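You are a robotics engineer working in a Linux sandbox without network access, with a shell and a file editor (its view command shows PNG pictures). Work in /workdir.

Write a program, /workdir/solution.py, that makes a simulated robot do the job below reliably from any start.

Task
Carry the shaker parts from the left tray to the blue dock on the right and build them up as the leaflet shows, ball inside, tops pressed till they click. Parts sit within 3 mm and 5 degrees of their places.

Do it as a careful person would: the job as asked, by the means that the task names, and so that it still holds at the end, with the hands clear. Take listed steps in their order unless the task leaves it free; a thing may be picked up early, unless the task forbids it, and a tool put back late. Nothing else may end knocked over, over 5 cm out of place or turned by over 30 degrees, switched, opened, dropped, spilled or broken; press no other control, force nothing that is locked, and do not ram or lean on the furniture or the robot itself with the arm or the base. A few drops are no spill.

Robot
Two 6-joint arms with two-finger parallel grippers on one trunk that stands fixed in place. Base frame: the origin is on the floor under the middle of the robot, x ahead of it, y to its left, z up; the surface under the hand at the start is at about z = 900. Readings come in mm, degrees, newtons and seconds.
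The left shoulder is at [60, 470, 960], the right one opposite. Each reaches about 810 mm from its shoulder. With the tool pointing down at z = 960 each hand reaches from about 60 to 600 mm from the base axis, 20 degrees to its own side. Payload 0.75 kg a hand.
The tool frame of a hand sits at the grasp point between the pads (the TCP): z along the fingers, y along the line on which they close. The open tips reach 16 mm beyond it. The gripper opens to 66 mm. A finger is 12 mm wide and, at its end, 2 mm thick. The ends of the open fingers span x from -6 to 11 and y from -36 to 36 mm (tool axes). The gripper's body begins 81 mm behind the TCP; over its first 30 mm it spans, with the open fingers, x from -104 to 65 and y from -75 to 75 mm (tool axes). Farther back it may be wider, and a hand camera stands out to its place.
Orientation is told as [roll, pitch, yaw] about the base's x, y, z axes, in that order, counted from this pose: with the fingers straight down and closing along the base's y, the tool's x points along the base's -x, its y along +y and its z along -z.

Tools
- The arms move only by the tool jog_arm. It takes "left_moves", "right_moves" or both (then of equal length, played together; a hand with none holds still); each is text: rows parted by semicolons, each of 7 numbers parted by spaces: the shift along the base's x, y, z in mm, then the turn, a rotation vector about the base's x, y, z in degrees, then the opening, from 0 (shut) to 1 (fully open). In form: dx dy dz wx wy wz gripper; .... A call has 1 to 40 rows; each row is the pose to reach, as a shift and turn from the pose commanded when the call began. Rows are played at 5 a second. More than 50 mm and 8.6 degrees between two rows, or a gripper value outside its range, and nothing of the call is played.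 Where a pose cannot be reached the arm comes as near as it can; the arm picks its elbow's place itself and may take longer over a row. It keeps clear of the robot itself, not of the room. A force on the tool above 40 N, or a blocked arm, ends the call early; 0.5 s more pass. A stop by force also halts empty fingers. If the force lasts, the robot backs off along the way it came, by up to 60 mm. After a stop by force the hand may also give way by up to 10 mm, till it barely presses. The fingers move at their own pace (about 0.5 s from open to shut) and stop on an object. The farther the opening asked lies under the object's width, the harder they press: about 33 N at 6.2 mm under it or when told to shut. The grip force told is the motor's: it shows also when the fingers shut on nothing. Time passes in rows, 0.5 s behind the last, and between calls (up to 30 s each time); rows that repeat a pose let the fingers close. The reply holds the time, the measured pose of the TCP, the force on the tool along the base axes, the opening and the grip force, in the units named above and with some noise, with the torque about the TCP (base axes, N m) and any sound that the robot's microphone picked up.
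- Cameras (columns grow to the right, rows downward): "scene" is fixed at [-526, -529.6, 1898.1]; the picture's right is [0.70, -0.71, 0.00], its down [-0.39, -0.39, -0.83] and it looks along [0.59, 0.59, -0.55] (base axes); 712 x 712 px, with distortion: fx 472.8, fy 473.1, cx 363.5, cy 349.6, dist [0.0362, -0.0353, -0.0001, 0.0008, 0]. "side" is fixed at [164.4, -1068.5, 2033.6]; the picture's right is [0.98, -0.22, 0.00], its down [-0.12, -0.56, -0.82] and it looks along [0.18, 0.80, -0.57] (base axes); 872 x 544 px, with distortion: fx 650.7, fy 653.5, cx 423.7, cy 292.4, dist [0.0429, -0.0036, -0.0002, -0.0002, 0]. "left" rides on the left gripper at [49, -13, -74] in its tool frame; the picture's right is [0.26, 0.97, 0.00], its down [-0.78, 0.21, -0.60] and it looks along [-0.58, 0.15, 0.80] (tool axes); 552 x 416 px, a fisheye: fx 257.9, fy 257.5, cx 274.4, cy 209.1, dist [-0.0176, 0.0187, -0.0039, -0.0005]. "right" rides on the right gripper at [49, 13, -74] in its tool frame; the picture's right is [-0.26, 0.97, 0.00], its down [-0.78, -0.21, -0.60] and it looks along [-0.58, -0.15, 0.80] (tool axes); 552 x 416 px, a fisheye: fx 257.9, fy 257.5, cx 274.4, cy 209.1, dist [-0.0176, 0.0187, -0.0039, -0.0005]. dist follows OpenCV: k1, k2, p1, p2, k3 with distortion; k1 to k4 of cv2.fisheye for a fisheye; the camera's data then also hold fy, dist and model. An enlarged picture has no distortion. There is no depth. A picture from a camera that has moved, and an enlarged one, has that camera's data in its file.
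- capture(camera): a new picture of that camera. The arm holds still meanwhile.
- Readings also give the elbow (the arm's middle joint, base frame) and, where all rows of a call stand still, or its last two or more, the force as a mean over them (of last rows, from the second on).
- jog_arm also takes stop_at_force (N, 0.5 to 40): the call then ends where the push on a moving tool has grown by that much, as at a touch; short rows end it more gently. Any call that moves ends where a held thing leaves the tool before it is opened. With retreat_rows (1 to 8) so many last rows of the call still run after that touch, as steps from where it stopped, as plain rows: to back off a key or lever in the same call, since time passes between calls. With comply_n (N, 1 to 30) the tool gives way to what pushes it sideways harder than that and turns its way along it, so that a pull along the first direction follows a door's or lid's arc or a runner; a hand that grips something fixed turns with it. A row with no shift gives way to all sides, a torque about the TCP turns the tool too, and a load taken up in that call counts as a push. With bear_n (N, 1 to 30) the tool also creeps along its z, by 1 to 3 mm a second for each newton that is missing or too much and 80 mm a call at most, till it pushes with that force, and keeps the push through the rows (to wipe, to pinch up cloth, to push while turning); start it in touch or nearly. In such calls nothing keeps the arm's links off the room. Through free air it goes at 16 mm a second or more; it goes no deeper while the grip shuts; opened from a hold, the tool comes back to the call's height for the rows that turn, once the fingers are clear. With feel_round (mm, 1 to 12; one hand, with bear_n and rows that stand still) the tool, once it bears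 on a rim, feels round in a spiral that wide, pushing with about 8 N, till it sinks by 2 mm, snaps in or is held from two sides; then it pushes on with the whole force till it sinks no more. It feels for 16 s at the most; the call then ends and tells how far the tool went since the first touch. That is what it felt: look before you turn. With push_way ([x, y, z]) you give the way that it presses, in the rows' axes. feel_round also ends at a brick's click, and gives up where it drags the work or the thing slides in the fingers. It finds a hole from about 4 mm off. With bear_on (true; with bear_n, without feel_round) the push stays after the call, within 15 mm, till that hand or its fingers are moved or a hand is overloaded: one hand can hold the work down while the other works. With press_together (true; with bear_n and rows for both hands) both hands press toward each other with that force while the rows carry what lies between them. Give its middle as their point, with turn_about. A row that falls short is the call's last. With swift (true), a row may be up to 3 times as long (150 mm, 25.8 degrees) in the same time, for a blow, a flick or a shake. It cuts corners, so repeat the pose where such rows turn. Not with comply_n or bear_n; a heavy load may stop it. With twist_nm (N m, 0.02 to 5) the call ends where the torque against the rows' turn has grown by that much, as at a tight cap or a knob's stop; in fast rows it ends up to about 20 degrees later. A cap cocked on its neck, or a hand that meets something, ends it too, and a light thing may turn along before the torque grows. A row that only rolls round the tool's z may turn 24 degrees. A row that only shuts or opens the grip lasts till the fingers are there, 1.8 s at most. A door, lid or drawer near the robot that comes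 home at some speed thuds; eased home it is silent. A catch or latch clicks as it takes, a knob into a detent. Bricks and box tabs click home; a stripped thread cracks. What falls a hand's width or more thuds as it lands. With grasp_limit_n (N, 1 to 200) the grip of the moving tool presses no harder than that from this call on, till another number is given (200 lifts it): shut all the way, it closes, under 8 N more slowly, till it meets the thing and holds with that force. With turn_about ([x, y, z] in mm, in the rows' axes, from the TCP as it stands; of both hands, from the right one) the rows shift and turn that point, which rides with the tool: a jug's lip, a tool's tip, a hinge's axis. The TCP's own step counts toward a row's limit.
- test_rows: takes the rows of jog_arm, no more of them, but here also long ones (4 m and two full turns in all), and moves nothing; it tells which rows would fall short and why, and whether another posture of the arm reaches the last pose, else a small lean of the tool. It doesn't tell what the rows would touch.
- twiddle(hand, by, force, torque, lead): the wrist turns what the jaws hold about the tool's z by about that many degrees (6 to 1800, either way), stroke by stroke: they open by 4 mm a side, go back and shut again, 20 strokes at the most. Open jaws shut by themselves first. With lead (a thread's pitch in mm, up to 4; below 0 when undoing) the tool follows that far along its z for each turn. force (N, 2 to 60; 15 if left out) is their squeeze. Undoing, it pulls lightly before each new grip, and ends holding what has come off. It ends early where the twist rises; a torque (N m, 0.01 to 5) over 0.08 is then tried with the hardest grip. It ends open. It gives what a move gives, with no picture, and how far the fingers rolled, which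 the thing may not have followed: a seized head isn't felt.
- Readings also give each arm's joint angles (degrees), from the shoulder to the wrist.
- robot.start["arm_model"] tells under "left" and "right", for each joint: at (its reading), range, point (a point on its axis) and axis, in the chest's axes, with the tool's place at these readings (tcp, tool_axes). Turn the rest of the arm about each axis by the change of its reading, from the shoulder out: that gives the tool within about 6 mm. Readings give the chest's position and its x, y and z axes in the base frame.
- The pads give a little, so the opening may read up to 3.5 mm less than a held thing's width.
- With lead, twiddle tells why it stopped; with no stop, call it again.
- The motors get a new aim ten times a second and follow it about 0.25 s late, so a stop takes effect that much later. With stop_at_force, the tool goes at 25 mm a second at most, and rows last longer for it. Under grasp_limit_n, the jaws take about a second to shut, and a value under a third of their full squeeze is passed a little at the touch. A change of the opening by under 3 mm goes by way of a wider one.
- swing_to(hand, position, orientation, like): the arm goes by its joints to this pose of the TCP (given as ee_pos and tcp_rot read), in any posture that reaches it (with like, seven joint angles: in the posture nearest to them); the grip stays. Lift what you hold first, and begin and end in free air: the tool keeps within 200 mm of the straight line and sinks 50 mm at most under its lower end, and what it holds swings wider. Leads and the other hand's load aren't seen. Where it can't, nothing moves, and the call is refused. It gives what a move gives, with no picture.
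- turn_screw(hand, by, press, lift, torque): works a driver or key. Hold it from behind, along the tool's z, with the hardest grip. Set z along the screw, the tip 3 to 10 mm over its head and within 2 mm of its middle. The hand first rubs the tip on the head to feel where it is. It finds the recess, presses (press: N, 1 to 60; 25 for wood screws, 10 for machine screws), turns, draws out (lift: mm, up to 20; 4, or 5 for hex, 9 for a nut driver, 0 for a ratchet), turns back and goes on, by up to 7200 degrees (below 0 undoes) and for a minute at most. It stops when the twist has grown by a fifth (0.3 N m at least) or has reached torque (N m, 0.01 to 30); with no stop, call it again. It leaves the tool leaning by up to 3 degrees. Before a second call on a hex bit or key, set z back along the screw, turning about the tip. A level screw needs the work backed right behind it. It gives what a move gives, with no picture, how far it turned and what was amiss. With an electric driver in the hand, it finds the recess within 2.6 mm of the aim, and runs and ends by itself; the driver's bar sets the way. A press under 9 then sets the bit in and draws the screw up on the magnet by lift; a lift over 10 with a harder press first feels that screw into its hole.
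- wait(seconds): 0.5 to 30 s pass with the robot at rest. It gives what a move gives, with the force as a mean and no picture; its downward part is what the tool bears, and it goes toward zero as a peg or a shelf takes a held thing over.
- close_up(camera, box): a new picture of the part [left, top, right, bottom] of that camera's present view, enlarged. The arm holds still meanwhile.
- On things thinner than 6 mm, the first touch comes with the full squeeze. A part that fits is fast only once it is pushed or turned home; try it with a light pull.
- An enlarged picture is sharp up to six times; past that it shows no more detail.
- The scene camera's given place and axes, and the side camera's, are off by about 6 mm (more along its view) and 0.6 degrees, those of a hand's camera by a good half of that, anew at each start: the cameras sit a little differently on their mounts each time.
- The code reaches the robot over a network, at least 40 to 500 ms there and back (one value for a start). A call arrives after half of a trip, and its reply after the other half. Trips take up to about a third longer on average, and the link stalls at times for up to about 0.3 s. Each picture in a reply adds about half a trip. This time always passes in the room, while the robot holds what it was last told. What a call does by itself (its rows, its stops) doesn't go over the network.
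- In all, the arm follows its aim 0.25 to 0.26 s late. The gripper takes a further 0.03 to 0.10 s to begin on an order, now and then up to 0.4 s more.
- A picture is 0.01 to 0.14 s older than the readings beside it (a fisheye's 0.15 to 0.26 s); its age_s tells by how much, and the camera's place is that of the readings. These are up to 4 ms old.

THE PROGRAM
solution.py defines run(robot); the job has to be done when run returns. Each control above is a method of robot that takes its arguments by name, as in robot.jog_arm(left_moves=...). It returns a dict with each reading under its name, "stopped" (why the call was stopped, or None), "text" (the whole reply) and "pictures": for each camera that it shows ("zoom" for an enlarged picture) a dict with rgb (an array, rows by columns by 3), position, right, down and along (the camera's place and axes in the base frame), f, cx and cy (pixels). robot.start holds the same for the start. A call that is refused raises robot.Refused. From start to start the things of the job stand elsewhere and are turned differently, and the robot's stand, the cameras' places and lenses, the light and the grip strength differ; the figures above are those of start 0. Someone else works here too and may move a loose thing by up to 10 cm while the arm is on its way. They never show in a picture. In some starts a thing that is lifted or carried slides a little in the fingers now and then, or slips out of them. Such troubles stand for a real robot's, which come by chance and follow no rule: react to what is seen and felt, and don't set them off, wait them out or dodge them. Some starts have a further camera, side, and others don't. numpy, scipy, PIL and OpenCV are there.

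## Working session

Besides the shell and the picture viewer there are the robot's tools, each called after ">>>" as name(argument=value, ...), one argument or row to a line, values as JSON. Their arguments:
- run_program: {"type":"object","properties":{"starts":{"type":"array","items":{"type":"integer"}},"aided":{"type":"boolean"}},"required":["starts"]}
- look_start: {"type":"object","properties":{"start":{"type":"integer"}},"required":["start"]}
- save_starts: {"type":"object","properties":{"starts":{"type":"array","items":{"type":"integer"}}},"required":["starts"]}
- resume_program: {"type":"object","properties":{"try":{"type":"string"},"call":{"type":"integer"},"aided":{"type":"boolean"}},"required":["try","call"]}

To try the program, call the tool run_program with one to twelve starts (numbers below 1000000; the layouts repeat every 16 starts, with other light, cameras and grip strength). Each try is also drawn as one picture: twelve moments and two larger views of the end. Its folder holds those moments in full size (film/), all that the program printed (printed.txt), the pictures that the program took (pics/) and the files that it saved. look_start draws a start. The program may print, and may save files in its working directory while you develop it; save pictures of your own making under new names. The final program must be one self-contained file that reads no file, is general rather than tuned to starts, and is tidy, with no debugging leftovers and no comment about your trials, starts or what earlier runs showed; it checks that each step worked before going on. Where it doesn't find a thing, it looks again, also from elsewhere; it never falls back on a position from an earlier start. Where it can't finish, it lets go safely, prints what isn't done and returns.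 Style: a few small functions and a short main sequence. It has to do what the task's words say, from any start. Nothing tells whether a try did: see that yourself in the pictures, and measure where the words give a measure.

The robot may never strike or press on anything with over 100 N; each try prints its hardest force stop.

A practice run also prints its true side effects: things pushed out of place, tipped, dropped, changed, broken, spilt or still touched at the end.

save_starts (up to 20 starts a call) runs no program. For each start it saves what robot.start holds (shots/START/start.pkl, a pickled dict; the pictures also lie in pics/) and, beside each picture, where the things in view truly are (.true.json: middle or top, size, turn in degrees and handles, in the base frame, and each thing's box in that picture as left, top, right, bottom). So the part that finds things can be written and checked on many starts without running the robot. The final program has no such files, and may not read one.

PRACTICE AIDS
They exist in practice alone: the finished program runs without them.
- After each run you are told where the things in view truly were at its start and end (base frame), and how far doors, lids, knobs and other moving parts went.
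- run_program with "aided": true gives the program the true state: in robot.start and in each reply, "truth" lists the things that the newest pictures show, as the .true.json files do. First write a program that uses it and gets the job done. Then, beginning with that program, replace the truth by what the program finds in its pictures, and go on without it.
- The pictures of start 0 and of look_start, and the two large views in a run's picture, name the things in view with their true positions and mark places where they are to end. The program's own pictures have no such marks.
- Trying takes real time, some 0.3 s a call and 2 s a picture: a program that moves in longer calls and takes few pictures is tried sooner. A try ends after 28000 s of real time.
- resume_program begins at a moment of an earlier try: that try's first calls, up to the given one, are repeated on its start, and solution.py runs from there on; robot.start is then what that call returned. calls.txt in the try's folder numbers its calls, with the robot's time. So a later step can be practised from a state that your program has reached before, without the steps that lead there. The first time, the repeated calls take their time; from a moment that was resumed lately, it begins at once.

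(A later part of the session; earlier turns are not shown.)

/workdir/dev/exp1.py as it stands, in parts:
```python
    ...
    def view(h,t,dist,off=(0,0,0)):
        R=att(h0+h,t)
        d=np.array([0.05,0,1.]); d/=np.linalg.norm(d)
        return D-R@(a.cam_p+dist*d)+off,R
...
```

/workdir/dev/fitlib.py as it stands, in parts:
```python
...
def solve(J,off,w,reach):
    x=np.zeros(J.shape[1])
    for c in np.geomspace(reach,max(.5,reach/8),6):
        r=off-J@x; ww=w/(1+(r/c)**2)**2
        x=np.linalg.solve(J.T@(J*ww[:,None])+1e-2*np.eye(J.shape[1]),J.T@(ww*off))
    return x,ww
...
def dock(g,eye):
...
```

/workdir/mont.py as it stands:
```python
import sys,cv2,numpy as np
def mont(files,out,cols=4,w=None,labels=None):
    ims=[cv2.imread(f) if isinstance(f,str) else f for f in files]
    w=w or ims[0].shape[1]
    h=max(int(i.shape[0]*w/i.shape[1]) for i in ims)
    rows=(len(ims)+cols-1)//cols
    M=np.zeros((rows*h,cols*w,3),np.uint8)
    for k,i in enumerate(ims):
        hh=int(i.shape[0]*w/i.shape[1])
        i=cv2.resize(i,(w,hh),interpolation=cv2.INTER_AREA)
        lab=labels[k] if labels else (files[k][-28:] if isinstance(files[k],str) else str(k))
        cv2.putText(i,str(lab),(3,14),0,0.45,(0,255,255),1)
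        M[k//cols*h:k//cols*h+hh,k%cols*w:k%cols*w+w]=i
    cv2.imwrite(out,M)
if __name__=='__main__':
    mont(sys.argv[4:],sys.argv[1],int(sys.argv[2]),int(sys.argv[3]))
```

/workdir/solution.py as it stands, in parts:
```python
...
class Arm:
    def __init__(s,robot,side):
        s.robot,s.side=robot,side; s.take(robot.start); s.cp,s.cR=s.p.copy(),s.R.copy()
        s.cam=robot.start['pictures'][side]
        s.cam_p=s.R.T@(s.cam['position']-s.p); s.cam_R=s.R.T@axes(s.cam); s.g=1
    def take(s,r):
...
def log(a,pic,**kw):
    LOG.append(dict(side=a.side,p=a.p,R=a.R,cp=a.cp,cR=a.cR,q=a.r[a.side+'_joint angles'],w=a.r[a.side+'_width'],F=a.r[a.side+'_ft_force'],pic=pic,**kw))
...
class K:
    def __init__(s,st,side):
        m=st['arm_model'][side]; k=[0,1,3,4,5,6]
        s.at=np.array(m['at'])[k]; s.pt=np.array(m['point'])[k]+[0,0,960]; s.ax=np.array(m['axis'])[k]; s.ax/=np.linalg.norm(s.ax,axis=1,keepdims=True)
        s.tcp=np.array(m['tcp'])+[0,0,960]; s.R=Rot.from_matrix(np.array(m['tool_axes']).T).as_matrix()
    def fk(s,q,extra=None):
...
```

View /workdir/v/a.png

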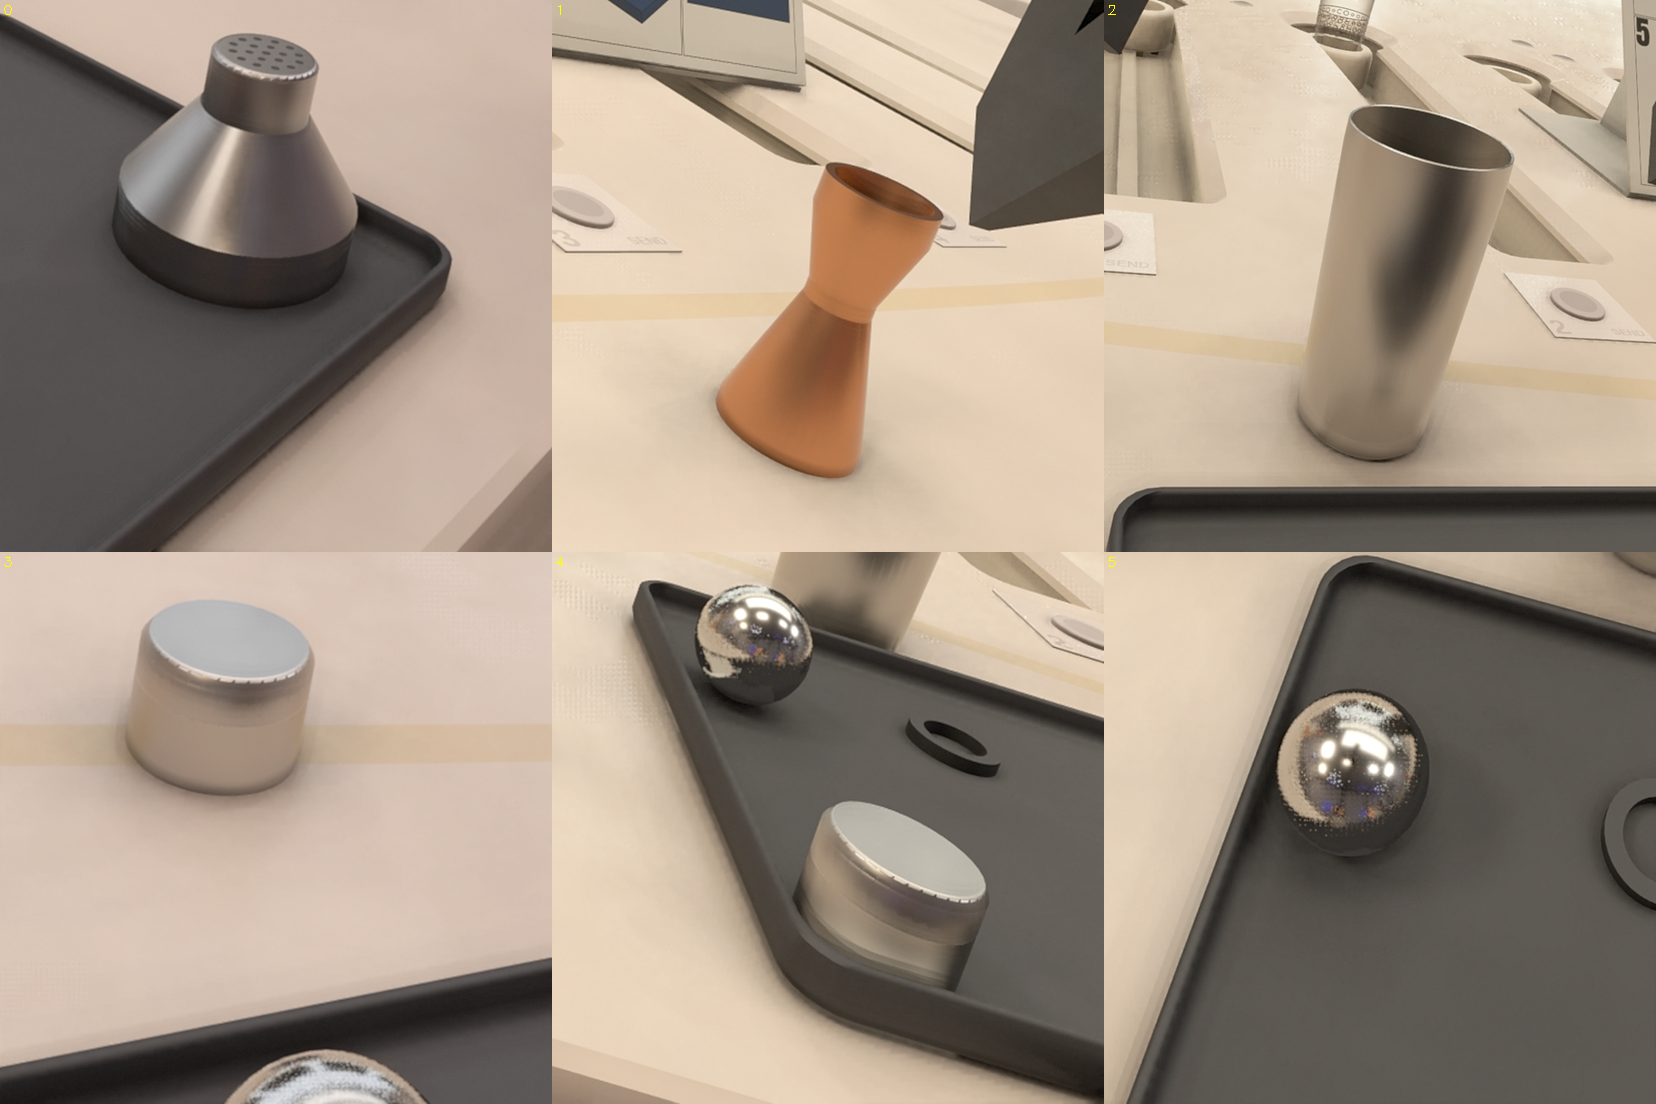

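```bash
cd /workdir; mkdir -p src; cat > src/a_geometry.py <<'E'
"""Build the cocktail shaker in its dock.

Both arms first calibrate themselves on the tray and the dock with their hand cameras. Each part is
then found by its outline, set down between the arms by the left hand, and built in by the right.
Lengths are in mm, angles in degrees, poses are 4 x 4 matrices in the base frame.
"""
from dataclasses import dataclass
from functools import cached_property
from itertools import product

import cv2
import numpy as np
from numpy.linalg import inv, norm
from scipy.optimize import least_squares
from scipy.spatial.transform import Rotation

COUNTER = 900.0
UP = np.array([0.0, 0.0, 1.0])


class Trouble(Exception):
    """A step did not work."""


# ---------------------------------------------------------------- poses

def frame(shift=(0, 0, 0), turn=(0, 0, 0)):
    """The pose (or poses) with this shift and this rotation vector."""
    shift, turn = np.broadcast_arrays(np.asarray(shift, float), np.radians(turn))
    pose = np.tile(np.eye(4), shift.shape[:-1] + (1, 1))
    pose[..., :3, :3] = Rotation.from_rotvec(turn.copy()).as_matrix()
    pose[..., :3, 3] = shift
    return pose


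def gap(pose, origin):
    """Shift and rotation vector, along the base axes, that lead from origin to pose."""
    turn = Rotation.from_matrix(pose[..., :3, :3] @ np.swapaxes(origin[..., :3, :3], -1, -2))
    return np.concatenate([place(pose) - place(origin), turn.as_rotvec(degrees=True)], -1)


def moved(pose, step):
    """The pose after a shift and a turn about its own origin, both along the base axes."""
    step = np.asarray(step, float)
    return frame(place(pose) + step[..., :3], step[..., 3:]) @ frame(-place(pose)) @ pose


def place(pose):
    return pose[..., :3, 3]


def raised(pose, height):
    return frame(UP * height) @ pose


def apply(pose, points):
    return points @ np.swapaxes(pose[..., :3, :3], -1, -2) + pose[..., None, :3, 3]


def unit(vectors):
    return vectors / (norm(vectors, axis=-1, keepdims=True) + 1e-12)


def bearing(vector):
    return np.degrees(np.arctan2(vector[..., 1], vector[..., 0]))


def lean(pose):
    """Angle between the pose's z axis and the vertical."""
    return np.degrees(np.arccos(np.clip(pose[..., 2, 2], -1, 1)))


def attitude(heading, tilt):
    """A tool that points down, leaning toward the heading by tilt, its jaws closing level."""
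    return (frame(turn=np.multiply.outer(heading, UP))
            @ frame(turn=np.multiply.outer(180 - np.asarray(tilt), [0, 1, 0])))


def grid(*axes):
    return np.stack(np.meshgrid(*axes, indexing="ij"), -1).reshape(-1, len(axes)).astype(float)


E
cat > src/b_shapes.py <<'E'
# ---------------------------------------------------------------- shapes

def circle(radius, height, count, centre=(0, 0)):
    """Points and tangents of a level circle."""
    angle = np.arange(count) * 2 * np.pi / count
    out = np.c_[np.cos(angle), np.sin(angle), 0 * angle]
    return radius * out + [*centre, height], np.cross(UP, out)


def joined(curves):
    return [np.concatenate(column) for column in zip(*curves)]


class Lathe:
    """A round body: its profile as (radius, height) from the foot up, and its sharp rings."""

    def __init__(self, profile, rings=()):
        self.radii, self.heights = np.array(profile, float).T
        self.radius, self.height = self.radii.max(), self.heights[-1]
        self.rings = [circle(r, z, 48) for r, z in rings]

    def radius_at(self, z):
        return np.interp(z, self.heights, self.radii)

    def hides(self, points, eye, margin=-0.3):
        """Which of the points the body hides from the eye."""
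        z = np.union1d(self.heights, np.linspace(0, self.height, 16))
        share = (z - points[:, 2:]) / (eye[2] - points[:, 2:] + 1e-6)
        crossing = points[:, None, :2] + share[..., None] * (eye[:2] - points[:, None, :2])
        inside = norm(crossing, axis=2) < self.radius_at(z) + margin
        return (inside & (share > 1e-4) & (share < 1)).any(1)

    def flanks(self, eye):
        """The lines along which the eye's rays graze the body."""
        z = np.linspace(0.02, 0.98, 25) * self.height
        r, slope = self.radius_at(z), (self.radius_at(z + 0.1) - self.radius_at(z - 0.1)) / 0.2
        cosine = (r + slope * (eye[2] - z)) / (norm(eye[:2]) + 1e-6)
        z, r, slope, cosine = (column[abs(cosine) < 1] for column in (z, r, slope, cosine))
        for side in (-1, 1):
            angle = np.arctan2(eye[1], eye[0]) + side * np.arccos(cosine)
            out = np.c_[np.cos(angle), np.sin(angle), 0 * angle]
            yield r[:, None] * out + z[:, None] * UP, unit(slope[:, None] * out + UP)

    def outline(self, eye):
        """Points and tangents of the edges that show from the eye, all in the body's frame."""
        points, tangents = joined([*self.rings, *self.flanks(eye)])
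        shown = ~self.hides(points, eye)
        return points[shown], tangents[shown]


class Ball(Lathe):
    def __init__(self, radius):
        angle = np.linspace(0, np.pi, 13)
        super().__init__(radius * np.c_[np.sin(angle), 1 - np.cos(angle)])

    def outline(self, eye):
        centre = UP * self.radius
        depth = self.radius ** 2 / norm(eye - centre)
        points, tangents = circle(np.sqrt(self.radius ** 2 - depth ** 2), depth, 72)
        facing = aimed(centre, eye)
        return apply(facing, points), tangents @ facing[:3, :3].T


class Slab:
    """A dark rectangular plate with rounded edges, and the rings that stand on it."""

    def __init__(self, size, rounding, rings=()):
        self.half, self.height, self.rounding = np.array(size[:2]) / 2, size[2], rounding
        self.radius = norm(self.half)
        self.rings = [circle(r, z, 36, centre) for centre, r, z in rings]

    def sides(self, eye):
        for out in np.array([[1, 0, 0], [0, 1, 0], [-1, 0, 0], [0, -1, 0]]):
            along = np.cross(UP, out)
            reach, length = abs(out[:2]) @ self.half, abs(along[:2]) @ self.half
            level = self.height - self.rounding if eye @ out < reach else self.rounding
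            core = (reach - self.rounding) * out + level * UP
            edge = core + self.rounding * unit(np.cross(along, eye - core))
            points = edge + np.outer(np.linspace(-0.85, 0.85, 40) * length, along)
            yield points, np.tile(along, (40, 1))

    def outline(self, eye):
        return joined([*self.sides(eye), *self.rings])


def aimed(eye, target):
    """A pose at the eye whose z axis points at the target."""
    way = unit(target - eye)
    return frame(eye) @ attitude(bearing(way), np.degrees(np.arccos(-way[2])))


SHAKER_SEAT, JIGGER_SEAT = (0, 32), (0, -45)
SEAT_FLOOR = 16.0
TRAY_FLOOR = 4.0
TRAY = Slab((190, 270, 12), 1.0)
DOCK = Slab((100, 170, 16), 2.0, [(SHAKER_SEAT, 27, 40), (SHAKER_SEAT, 32, 40),
                                  (JIGGER_SEAT, 22.25, 25), (JIGGER_SEAT, 26, 25)])


E
cat > src/c_vision.py <<'E'
# ---------------------------------------------------------------- seeing

def pixels(picture, rays):
    """Where rays, given in the camera's axes, fall in a picture."""
    off_axis = norm(rays[..., :2], axis=-1, keepdims=True) + 1e-9
    angle = np.arctan2(off_axis, rays[..., 2:])
    if picture.get("model") == "fisheye":
        spread = angle * np.polyval([*picture["dist"][::-1], 1], angle ** 2)
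    else:
        spread = np.tan(np.minimum(angle, 1.5))
    focal = [picture["f"], picture.get("fy", picture["f"])]
    return rays[..., :2] / off_axis * spread * focal + [picture["cx"], picture["cy"]]


def camera_pose(picture):
    axes = np.array([picture["right"], picture["down"], picture["along"]]).T
    return frame(picture["position"], Rotation.from_matrix(axes).as_rotvec(degrees=True))


def sample(image, at, border=cv2.BORDER_REPLICATE):
    return cv2.remap(image, np.float32(at), None, cv2.INTER_LINEAR, borderMode=border)


class View:
    """A hand camera's picture, redrawn as by a pinhole camera that looks straight at a target."""

    SIZE = 440

    def __init__(self, picture, camera, target, radius, fingers):
        self.camera, self.pose = camera, aimed(place(camera), target)
        self.scale = 2 * radius / self.SIZE
        self.focal = norm(target - place(camera)) / self.scale
        self.eye, self.to_view = place(camera), inv(self.pose)
        steps = (np.arange(self.SIZE) - self.SIZE / 2) / self.focal
        rays = np.dstack([*np.meshgrid(steps, steps), np.ones((self.SIZE, self.SIZE))])
        source = pixels(picture, rays @ (inv(camera) @ self.pose)[:3, :3].T)
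        self.rgb = sample(np.float32(picture["rgb"]), source)
        self.tone = np.sqrt(cv2.GaussianBlur(self.rgb, (0, 0), 0.8) + 4)
        clear = sample(np.ones(picture["rgb"].shape[:2], np.uint8), source, cv2.BORDER_CONSTANT)
        for corners in fingers:
            cv2.fillConvexPoly(clear, cv2.convexHull(np.int32(self.project(corners))), 0)
        self.clear = cv2.erode(clear, np.ones((7, 7)), borderValue=0)

    def project(self, points):
        seen = apply(self.to_view, points)
        return seen[..., :2] * (self.focal / np.maximum(seen[..., 2:], 5)) + self.SIZE / 2

    def cells(self, at):
        """Rows and columns of the pixels nearest to these picture positions."""
        index = np.clip(at + 0.5, 0, self.SIZE - 1).astype(int)
        return index[..., 1], index[..., 0]

    def outline(self, shape, pose, others=()):
        """The shape's visible edge points, with their positions and normals in the picture."""
        points, tangents = shape.outline(place(inv(pose) @ self.pose))
        points, ahead = apply(pose, points), apply(pose, points + 0.1 * tangents)
        at = self.project(points)
        normals = unit(self.project(ahead) - at)[:, ::-1] * [-1, 1]
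        shown = self.clear[self.cells(at)] > 0
        for other, where in others:
            shown &= ~other.hides(apply(inv(where), points), place(inv(where) @ self.pose), 1)
        return points[shown], at[shown], normals[shown]

    def edges_near(self, at, normals, reach, darker=False):
        """Offset (pixels) and clearness (0 to 1) of the best edge along each normal."""
        step = max(0.5, reach / 25)
        offsets = np.arange(-int(reach / step) - 2, int(reach / step) + 3) * step
        line = at[:, None] + normals[:, None] * offsets[:, None]
        along = normals[:, None, ::-1] * [1, -1]
        profile = sum(sample(self.tone, line + k * along) for k in (-3, -1.5, 0, 1.5, 3)) / 5
        change = (profile[:, 2:] - profile[:, :-2]) / (2 * step)
        slope = np.maximum(change[..., 0], 0) if darker else norm(change, axis=2)
        before, here, after = slope[:, :-2], slope[:, 1:-1], slope[:, 2:]
        peaks = here * (here > before) * (here >= after)
        nearness = np.exp(-(offsets[2:-2] / reach) ** 2)
        best = np.arange(len(at)), (np.sqrt(peaks) * nearness).argmax(1)
        bend = np.minimum(before[best] - 2 * here[best] + after[best], -1e-9)
        fine = np.clip((before[best] - after[best]) / (2 * bend), -1, 1)
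        return offsets[2:-2][best[1]] + step * fine, np.minimum(peaks[best] / 0.12, 1) ** 2


@dataclass
class Sighting:
    pose: np.ndarray
    match: float            # share of the visible outline that lies on edges
    certainty: np.ndarray   # inverse covariance of the shift and turn


def edge_equations(view, shape, pose, reach, others, darker):
    """How a small step of the pose moves each outline point, and how far off its edge lies (mm)."""
    points, at, normals = view.outline(shape, pose, others)
    if not len(points):
        return np.zeros((0, 6)), np.zeros(0), np.zeros(0)
    offsets, weights = view.edges_near(at, normals, max(reach / view.scale, 2), darker)
    nudged = apply(moved(pose, 0.01 * np.eye(6)) @ inv(pose), points)
    slopes = ((view.project(nudged) - at) * normals).sum(2).T / 0.01
    return slopes * view.scale, offsets * view.scale, weights


def fit(views, shape, guess, doubt, reaches=(2.5, 1.5, 1, 0.6), others=(), darker=False):
    """Pull the shape's outline onto the edges; doubt tells how far off the guess may be."""
    pose, prior = guess, np.diag(np.array(doubt, float) ** -2)
    grain = max(0.15, 0.6 * max(view.scale for view in views))
    for reach in reaches:
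        slopes, offsets, clearness = joined(
            edge_equations(view, shape, pose, reach, others, darker) for view in views)
        step = np.zeros(6)
        for width in np.geomspace(max(reach, grain), max(reach / 4, grain), 5):
            weights = clearness / (1 + ((offsets - slopes @ step) / width) ** 2) ** 2
            weighted = slopes.T * weights / (3 * width) ** 2
            certainty = weighted @ slopes + prior
            step = np.linalg.solve(certainty, weighted @ offsets + prior @ gap(guess, pose))
        pose = moved(pose, step)
    hits = clearness * (abs(offsets - slopes @ step) < 2 * grain)
    return Sighting(pose, hits.sum() / max(len(hits), 40), certainty)


def darkness(rgb):
    return np.clip(2 - 4 * rgb[..., 0] / np.percentile(rgb[..., 0], 85), 0, 1)


def blueness(rgb):
    return np.clip(8 * (rgb[..., 2] - rgb[..., 0]) / (rgb[..., 2] + 20), 0, 1)


def spot_slab(view, slab, tint):
    """Rough pose of the plate: where the counter has a patch of its size and tint."""
    cell, span = 5.0, int(slab.radius / 5) + 5
    xs, ys = np.arange(0, 900, cell), view.eye[1] + np.arange(-600, 600, cell)
    at = view.project(grid(xs, ys, [COUNTER + slab.height])).reshape(len(xs), len(ys), 2)
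    plan = np.float32((tint(view.rgb) - 0.5) * view.clear)[view.cells(at)]
    steps = np.arange(-span, span + 1) * cell
    found = []
    for yaw in range(-90, 90, 5):
        local = apply(frame(turn=-yaw * UP), grid(steps, steps, [0]))
        beyond = (abs(local[:, :2]) - slab.half).max(1).reshape(len(steps), -1)
        inside, border = beyond < -3, (beyond > 3) & (beyond < 22)
        score = cv2.filter2D(plan, -1, inside / inside.sum() - border / border.sum(),
                             borderType=cv2.BORDER_CONSTANT)
        i, j = np.unravel_index(score.argmax(), score.shape)
        found.append((score[i, j], xs[i], ys[j], yaw))
    score, x, y, yaw = max(found)
    return frame((x, y, COUNTER), yaw * UP) if score > 0.45 else None


def fit_slab(view, slab, guess, reach):
    """Fit the plate's border first, then all of it, whichever way round matches better."""
    border = Slab((*2 * slab.half, slab.height), slab.rounding)
    doubt = [2 * reach] * 3 + [reach / 3] * 3
    rough = fit([view], border, guess, doubt, np.geomspace(reach, 2, 6), darker=True).pose
    ways = [rough, rough @ frame(turn=180 * UP)] if slab.rings else [rough]
    return max((fit([view], slab, way, doubt, (3, 2, 1.5, 1, 1)) for way in ways),
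               key=lambda sighting: sighting.match)


E
cat > src/d_arm.py <<'E'
# ---------------------------------------------------------------- arms

JOINTS = [0, 1, 3, 4, 5, 6]
FULL_OPEN = 66.0
DROOP = np.array([0, 0.9, 0.5, 0, 0.05, 0])                # mean lag of the joints behind their aim
STICKING = np.array([0.1, 0.7, 0.33, 0.12, 0.15, 0.1])     # what friction adds to it, either way
FINGER = [np.array([(x,y,z) for z,xs,ys in [(17,(-7,8),(-1,4)),(-40,(-12,20),(-1,38))] for x in xs for y in ys]),np.array([(x,y,z) for z,xs,ys in [(-65,(-12,25),(-1,38)),(-40,(-12,25),(-1,38))] for x in xs for y in ys])]


class Chain:
    """The arm's nominal kinematics."""

    def __init__(self, model, chest):
        self.zero, self.limits = np.array(model["at"])[JOINTS], np.array(model["range"])[JOINTS]
        self.axes = unit(np.array(model["axis"])[JOINTS])
        self.points = np.array(model["point"])[JOINTS] + chest
        turn = Rotation.from_matrix(np.array(model["tool_axes"]).T).as_rotvec(degrees=True)
        self.tool = frame(np.add(model["tcp"], chest), turn)
        self.twists = np.zeros((6, 4, 4))
        self.twists[:, :3, :3] = np.cross(np.eye(3), self.axes[:, None])
        self.twists[:, :3, 3] = np.cross(self.points, self.axes)

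    def links(self, joints):
        angles = np.radians(joints - self.zero)[..., None, None]
        turns = (np.eye(4) + np.sin(angles) * self.twists
                 + (1 - np.cos(angles)) * (self.twists @ self.twists))
        for k in range(1, 6):
            turns[..., k, :, :] = turns[..., k - 1, :, :] @ turns[..., k, :, :]
        return turns

    def forward(self, joints):
        return self.links(joints)[..., 5, :, :] @ self.tool

    def jacobian(self, joints):
        links = self.links(joints)
        axes = (links[..., :3, :3] @ self.axes[..., None])[..., 0]
        points = apply(links, self.points[:, None])[..., 0, :]
        levers = place(links[..., 5:, :, :] @ self.tool) - points
        return np.swapaxes(np.concatenate([np.radians(np.cross(axes, levers)), axes], -1), -1, -2)

    def inverse(self, pose, seed=None):
        """Joint angles that come nearest to the pose (or poses), by default with the elbow up."""
        joints = self.facing(pose) if seed is None else seed
        for _ in range(14):
            slopes = self.jacobian(joints)
            across = np.swapaxes(slopes, -1, -2)
            miss = gap(pose, self.forward(joints))[..., None]
            step = np.linalg.solve(across @ slopes + 1e-3 * np.eye(6), across @ miss)[..., 0]
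            step /= np.maximum(abs(step).max(-1, keepdims=True) / 25, 1)
            joints = np.clip(joints + step, *self.limits.T)
            if abs(step).max() < 1e-3:
                break
        return joints

    def facing(self, pose):
        """A bent posture that is turned toward the pose."""
        way = bearing(place(pose) - self.points[0])
        swing = (way - bearing(self.points[4] - self.points[0])) * self.axes[0, 2]
        roll = (bearing(pose[..., :3, 1]) - way + 90) % 360 - 180
        roll = roll * -np.sign(self.axes[5] @ self.tool[:3, 2])
        return np.stack(np.broadcast_arrays(self.zero[0] + swing, 5, 85, 0, 70, roll), -1)


class Arm:
    """One arm with its camera. Its poses are true ones: the readings, set right by calibration."""

    def __init__(self, robot, side):
        self.robot, self.side = robot, side
        self.chain = Chain(robot.start["arm_model"][side], np.array(robot.start["chest position"]))
        self.shoulder = self.chain.points[1]
        self.read(robot.wait(seconds=0.5))
        self.lens = robot.capture(camera=side)["pictures"][side]
        self.told_mount = inv(self.chain.forward(self.joints)) @ camera_pose(self.lens)
        self.set_errors(np.zeros(16))
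        self.aim, self.droop = self.joints - DROOP / 2, DROOP
        self.opening = FULL_OPEN

    def set_errors(self, errors):
        """Six joint offsets, the camera's shift and turn on its mount, the base's shift and yaw."""
        self.errors, self.offsets = errors, errors[:6]
        self.mount = moved(self.told_mount, errors[6:12])
        self.base = frame(errors[12:15])

    def read(self, reply):
        turn = Rotation.from_euler("xyz", reply[f"{self.side}_tcp_rot"], degrees=True)
        told = frame(reply[f"{self.side}_ee_pos"], turn.as_rotvec(degrees=True)) @ attitude(0, 0)
        self.joints = self.chain.inverse(told, np.array(reply[f"{self.side}_joint angles"])[JOINTS])
        self.width, self.reply = reply[f"{self.side}_width"], reply

    def pose_at(self, joints):
        return self.base @ self.chain.forward(joints + self.offsets)

    @property
    def pose(self):
        return self.pose_at(self.joints)

    def joints_for(self, pose):
        return self.chain.inverse(inv(self.base) @ pose) - self.offsets

    def ease(self, pose):
        """Degrees that the joints have to spare at the pose; below zero it is out of reach."""
        joints = self.joints_for(pose)
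        low, high = self.chain.limits.T + [[0, 0, 20, 0, 110, 0], [0] * 6]
        spare = np.minimum(joints - low, high - joints).min(-1) - 5
        return np.where(norm(gap(pose, self.pose_at(joints)), axis=-1) < 0.5, spare, -90)

    def play(self, aims, openings=None):
        """Command these joint angles, a row each."""
        steps = gap(self.chain.forward(np.array(aims)), self.chain.forward(self.aim))
        openings = np.broadcast_to(self.opening if openings is None else openings, len(steps))
        rows = np.c_[steps, np.clip(openings / FULL_OPEN, 0, 1)]
        text = "; ".join(" ".join(f"{value:.3f}" for value in row) for row in rows)
        self.read(self.robot.jog_arm(**{f"{self.side}_moves": text}))
        self.aim, self.opening = aims[-1], openings[-1]
        if self.reply["stopped"]:
            self.aim = self.joints - DROOP
            raise Trouble(f"the {self.side} arm was stopped: {self.reply['stopped']}")

    def move(self, goal, pace=30.0):
        """Go straight to the pose, pace mm a row, aiming ahead of the joints' droop and friction."""
        way = gap(goal, self.pose)
        count = int(max(norm(way[:3]) / pace, norm(way[3:]) / 6)) + 1
        path = self.joints_for(moved(self.pose, np.outer(np.linspace(0, 1, count + 1), way)))
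        steps = np.diff(path, axis=0)
        lag = np.clip(self.joints - self.aim, self.droop - STICKING, self.droop + STICKING)
        aims = []
        for joints, step in zip(path, [steps[0], *steps]):
            lag = np.where(abs(step) > 0.03, self.droop - np.sign(step) * STICKING, lag)
            aims.append(joints - lag)
        aims.append(aims[-1])
        for first in range(0, len(aims), 40):
            self.play(aims[first:first + 40])
        lag = self.joints - self.aim
        if norm(way) < 40:
            self.droop = np.clip(self.droop, lag - STICKING, lag + STICKING)
        else:
            self.droop = (self.droop + DROOP) / 2

    def settle(self, goal, within=1.0):
        """Go to the pose and correct until the readings agree."""
        for _ in range(10):
            miss = gap(goal, self.pose)
            if norm(miss * [1, 1, 0.5, 0.7, 0.7, 0.3]) < within:
                return
            self.move(goal, 12)

    def rest(self):
        for _ in range(6):
            before = self.pose
            self.read(self.robot.wait(seconds=0.5))
            if norm(gap(self.pose, before)) < 1:
                return

    def fingers(self, pose):
        """Corners of the convex pieces that make up the fingers."""
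        return [apply(pose, (piece + [0, self.width / 2, 0]) * [1, side, 1])
                for piece in FINGER for side in (-1, 1)]

    def snap(self, target, radius):
        """An enlarged picture of what lies within radius of the target."""
        camera = self.pose @ self.mount
        ring = circle(radius, norm(target - place(camera)), 24)[0]
        at = pixels(self.lens, apply(inv(camera) @ aimed(place(camera), target), ring))
        size = self.lens["rgb"].shape[1::-1]
        box = np.clip([at.min(0) - 1, at.max(0) + 2], 0, size).astype(int)
        if np.ptp(box, axis=0).min() < 16 or np.ptp(at, axis=0).max() > 0.7 * size[1]:
            picture = self.robot.capture(camera=self.side)["pictures"][self.side]
        else:
            picture = self.robot.close_up(camera=self.side, box=box.ravel().tolist())["pictures"]["zoom"]
        self.joints = self.chain.inverse(camera_pose(picture) @ inv(self.told_mount), self.joints)
        return View(picture, self.pose @ self.mount, target, radius, self.fingers(self.pose))

    def viewpoint(self, target, swing, slant, distance, ahead=10):
        """The tool pose whose camera sees the target from that side, slant and distance."""
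        turn = attitude(bearing(target - self.shoulder) + swing, np.subtract(slant, ahead))
        sight = unit(np.array([-np.tan(np.radians(ahead)), -self.mount[1, 3] / 150, 1]))
        return frame(target) @ turn @ frame(-place(self.mount) - np.multiply.outer(distance, sight))


E
cat > dev/hooks.py <<'E'

# ======== development hooks
import pickle as _pk, time as _time
np.set_printoptions(precision=2,suppress=True,linewidth=200)
LOG=[]; TAG=['']
def P(*a): print(*a,file=open('out.txt','a'))
_vinit=View.__init__
def _vi(self,picture,*a,**k):
    _vinit(self,picture,*a,**k); self.picture=picture
View.__init__=_vi
_snap=Arm.snap
def _sn(self,target,radius):
    v=_snap(self,target,radius)
    p=dict(v.picture); p['png']=cv2.imencode('.png',p.pop('rgb'))[1]
    import inspect
    LOG.append(dict(side=self.side,joints=self.joints,errors=self.errors,width=self.width,target=np.array(target),radius=radius,pic=p,tag=TAG[0],pose=self.pose,camera=v.camera,told_mount=self.told_mount,clock=self.reply['clock'],stack=[f.function for f in inspect.stack(0)[1:6]]))
    v.index=len(LOG)-1
    return v
Arm.snap=_sn
def save(robot,**kw):
    st=dict(robot.start); st['pictures']={k:dict(v,rgb=np.zeros(v['rgb'].shape[:2]+(0,))) for k,v in st.get('pictures',{}).items()}
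    _pk.dump(dict(log=LOG,start=st,**kw),open('log.pkl','wb'))
E
cat > dev/exp3.py <<'E'
def look(arm,target,radius,swing,slant,dist,ahead=14):
    c=grid(swing+np.array([0,-15,15,-30,30]),slant+np.arange(-20,41,5),dist+np.arange(-80,161,40))
    poses=arm.viewpoint(target,*c.T,ahead)
    cost=norm((c-[swing,slant,dist])/[20,10,60],axis=1)+1e3*(arm.ease(poses)<0)+1e3*(poses[:,2,3]<1070)
    k=cost.argmin()
    P('look',arm.side,c[k],cost[k],place(poses[k]))
    arm.move(poses[k]); e=gap(poses[k],arm.pose); arm.rest(); P('   miss',e,gap(poses[k],arm.pose))
    return arm.snap(target,radius)
def run(robot):
  try:
    L,R=Arm(robot,'left'),Arm(robot,'right')
    found={}
    home=lambda a,s:frame((250,s*430,1200))@attitude(-s*10,5)
    for a,s,slab,tint in((R,-1,DOCK,blueness),(L,1,TRAY,darkness)):
        p=a.pose.copy(); p[2,3]=1180; a.move(p); a.move(frame((260,s*330,1220))@attitude(-s*10,10)); a.rest(); TAG[0]='wide'
        v=a.snap(np.array([400,s*300,900.]),450); found[slab]=spot_slab(v,slab,tint); P(found[slab])
    for a,s,slab,other in((R,-1,DOCK,TRAY),(L,1,TRAY,DOCK)):
        TAG[0]='dock' if slab is DOCK else 'tray'; d=slab.radius*1.3+140
        for sw,sl,dd in((0,10,1),(0,40,1),(55,35,1),(110,5,1),(0,-5,.9),(-110,5,1),(-55,35,1),(0,25,1.25)):
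            look(a,place(found[slab]),slab.radius*1.15+25,sw,sl,d*dd)
        TAG[0]='tray' if slab is DOCK else 'dock'
        (L if a is R else R).move(home(a,-s))
        for sw in(0,-s*25):
            look(a,place(found[other]),other.radius+50,sw,55,520)
        a.move(home(a,s))
    TAG[0]='tile'
    c=place(found[TRAY])
    for dx,dy,sw in((-50,-250,0),(110,-250,0),(110,-80,20),(-50,-80,-20),(-50,80,20),(110,80,-20),(110,240,10),(-50,240,20)):
        look(L,c+[dx,dy,20],170,sw,25,380)
    if 'truth' in robot.start and robot.start['left_ee_pos'][0]>329 and robot.start['left_ee_pos'][0]<330:
        TAG[0]='hand'; X=np.array([330,-130,1080.])
        L.move(L.viewpoint(X+[0,0,50],-24,90,330,8)); L.rest()
        for h in(0,90,-90):
            R.move(frame(X)@attitude(h,0)); R.settle(frame(X)@attitude(h,0)); R.rest(); P(gap(R.pose,frame(X)@attitude(h,0)))
            L.snap(X+[0,0,70],125); LOG[-1]['other']=R.joints
  finally: save(robot)
E
cat src/[a-d]_*.py dev/hooks.py dev/exp3.py > solution.py
cat > dev/off.py <<'E'
"""offline helpers"""
import sys,glob,pickle,json,os
sys.path[:0]=['/workdir']
from mont import mont
for _f in sorted(glob.glob('/workdir/src/*.py')): exec(compile(open(_f).read(),_f,'exec'))
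np.set_printoptions(precision=2,suppress=True,linewidth=200)
class Fake:
    def __init__(s,st): s.start=st
    def wait(s,**k): return s.start
    def capture(s,camera): return s.start
def load(run):
    d=pickle.load(open(f'/workdir/runs/{run}/log.pkl','rb'))
    d['arms']={s:Arm(Fake(d['start']),s) for s in('left','right')}
    for l in d['log']:
        d['arms'][l['side']].told_mount=l['told_mount']
    for a in d['arms'].values(): a.set_errors(a.errors)
    return d
def view_of(d,l,target=None,radius=None,own=False):
    a=d['arms'][l['side']]; a.width=l['width']; a.joints=l['joints']
    if own: a.set_errors(l['errors'])
    p=dict(l['pic'],rgb=cv2.imdecode(l['pic']['png'],1))
    return View(p,a.pose@a.mount,l['target'] if target is None else target,radius or l['radius'],a.fingers(a.pose))
def truth(s):
    T={}
    for k in os.listdir('/workdir/shots'):
      if int(k)%16==s%16:
        for f in glob.glob(f'/workdir/shots/{k}/pics/*.true.json'):
            for t in json.load(open(f))['things']:
                if t['name']=='plastic cup': T.setdefault('cups',{})[tuple(t['centre'])]=t
                else: T[t['name']]=t
    return T
def show(v,items=(),gamma=.7,k=1):
    im=(255*(v.rgb/255)**gamma).astype(np.uint8)[...,::-1].copy(); im[v.clear==0]=im[v.clear==0]//2+np.uint8([60,0,0])
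    im=cv2.resize(im,None,fx=k,fy=k)
    for n,(shape,pose) in enumerate(items):
        for u in v.outline(shape,pose)[1]: cv2.circle(im,tuple(np.round(((u+.5)*k-.5)*16).astype(int).tolist()),10,[(0,255,0),(0,0,255),(255,255,0),(0,255,255),(255,0,255),(255,128,0)][min(n,5)],-1,cv2.LINE_AA,4)
    return np.ascontiguousarray(np.rot90(im,-1))
E
cat > dev/t.py <<'E'
from off import *
st=pickle.load(open('shots/6/start.pkl','rb'))
for s,sg in(('left',1),('right',-1)):
    a=Arm(Fake(st),s); print(a.joints,a.joints_for(a.pose),a.chain.facing(a.pose))
    P=a.viewpoint(np.array([400,sg*300,900.]),np.array([0,110,-110,55]),np.array([10,5,5,35]),np.array([350,350,350,350]),14)
    print(place(P),a.ease(P),a.joints_for(P),a.chain.facing(P))
    p=st['pictures'][s]; v=View(p,a.pose@a.mount,np.array([400,sg*300,900.]),450,a.fingers(a.pose)); print(spot_slab(v,TRAY,darkness))
E
python dev/t.py
```

```text
[-57.41   2.33  77.92   0.05 101.01 -57.34] [-57.41   2.33  77.92   0.05 101.01 -57.34] [-57.38   5.    85.     0.    70.   -57.26]
[[ 377.44  293.37 1165.34]
 [ 416.61  304.1  1165.83]
 [ 384.64  307.54 1165.83]
 [ 295.27  225.15 1133.2 ]] [ 4.27 10.48 12.91 22.2 ] [[  29.03    7.97   59.34    0.19  116.73    2.46]
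 [  20.53    9.52   57.51    9.37  110.52  107.37]
 [  31.4     2.56   66.74   -9.18  108.09 -108.3 ]
 [  58.29   -5.     84.31  -21.18   98.8    83.02]] [[  29.12    5.     85.      0.     70.      2.53]
 [  24.98    5.     85.      0.     70.    108.38]
 [  26.62    5.     85.      0.     70.   -109.98]
 [  46.18    5.     85.      0.     70.     74.58]]
None
[ 61.07  25.5   43.09   0.05 112.24  60.84] [ 61.07  25.5   43.09   0.05 112.24  60.84] [61.08  5.   85.    0.   70.   60.88]
[[ 376.95 -292.89 1166.59]
 [ 384.29 -308.07 1167.1 ]
 [ 417.22 -303.92 1167.1 ]
 [ 364.63 -424.63 1134.24]] [ 4.01 12.68 10.14 22.41] [[  29.07    7.98   59.07    0.2   116.99    2.56]
 [  31.3     2.52   66.54   -9.2   108.32 -108.39]
 [  20.49    9.76   56.93    9.4   110.86  107.44]
 [  -4.97  -11.18   90.65   21.16   98.59  -83.01]] [[  29.18    5.     85.      0.     70.      2.63]
 [  26.51    5.     85.      0.     70.   -110.03]
 [  24.91    5.     85.      0.     70.    108.37]
 [   8.44    5.     85.      0.     70.    -73.11]]
None
```

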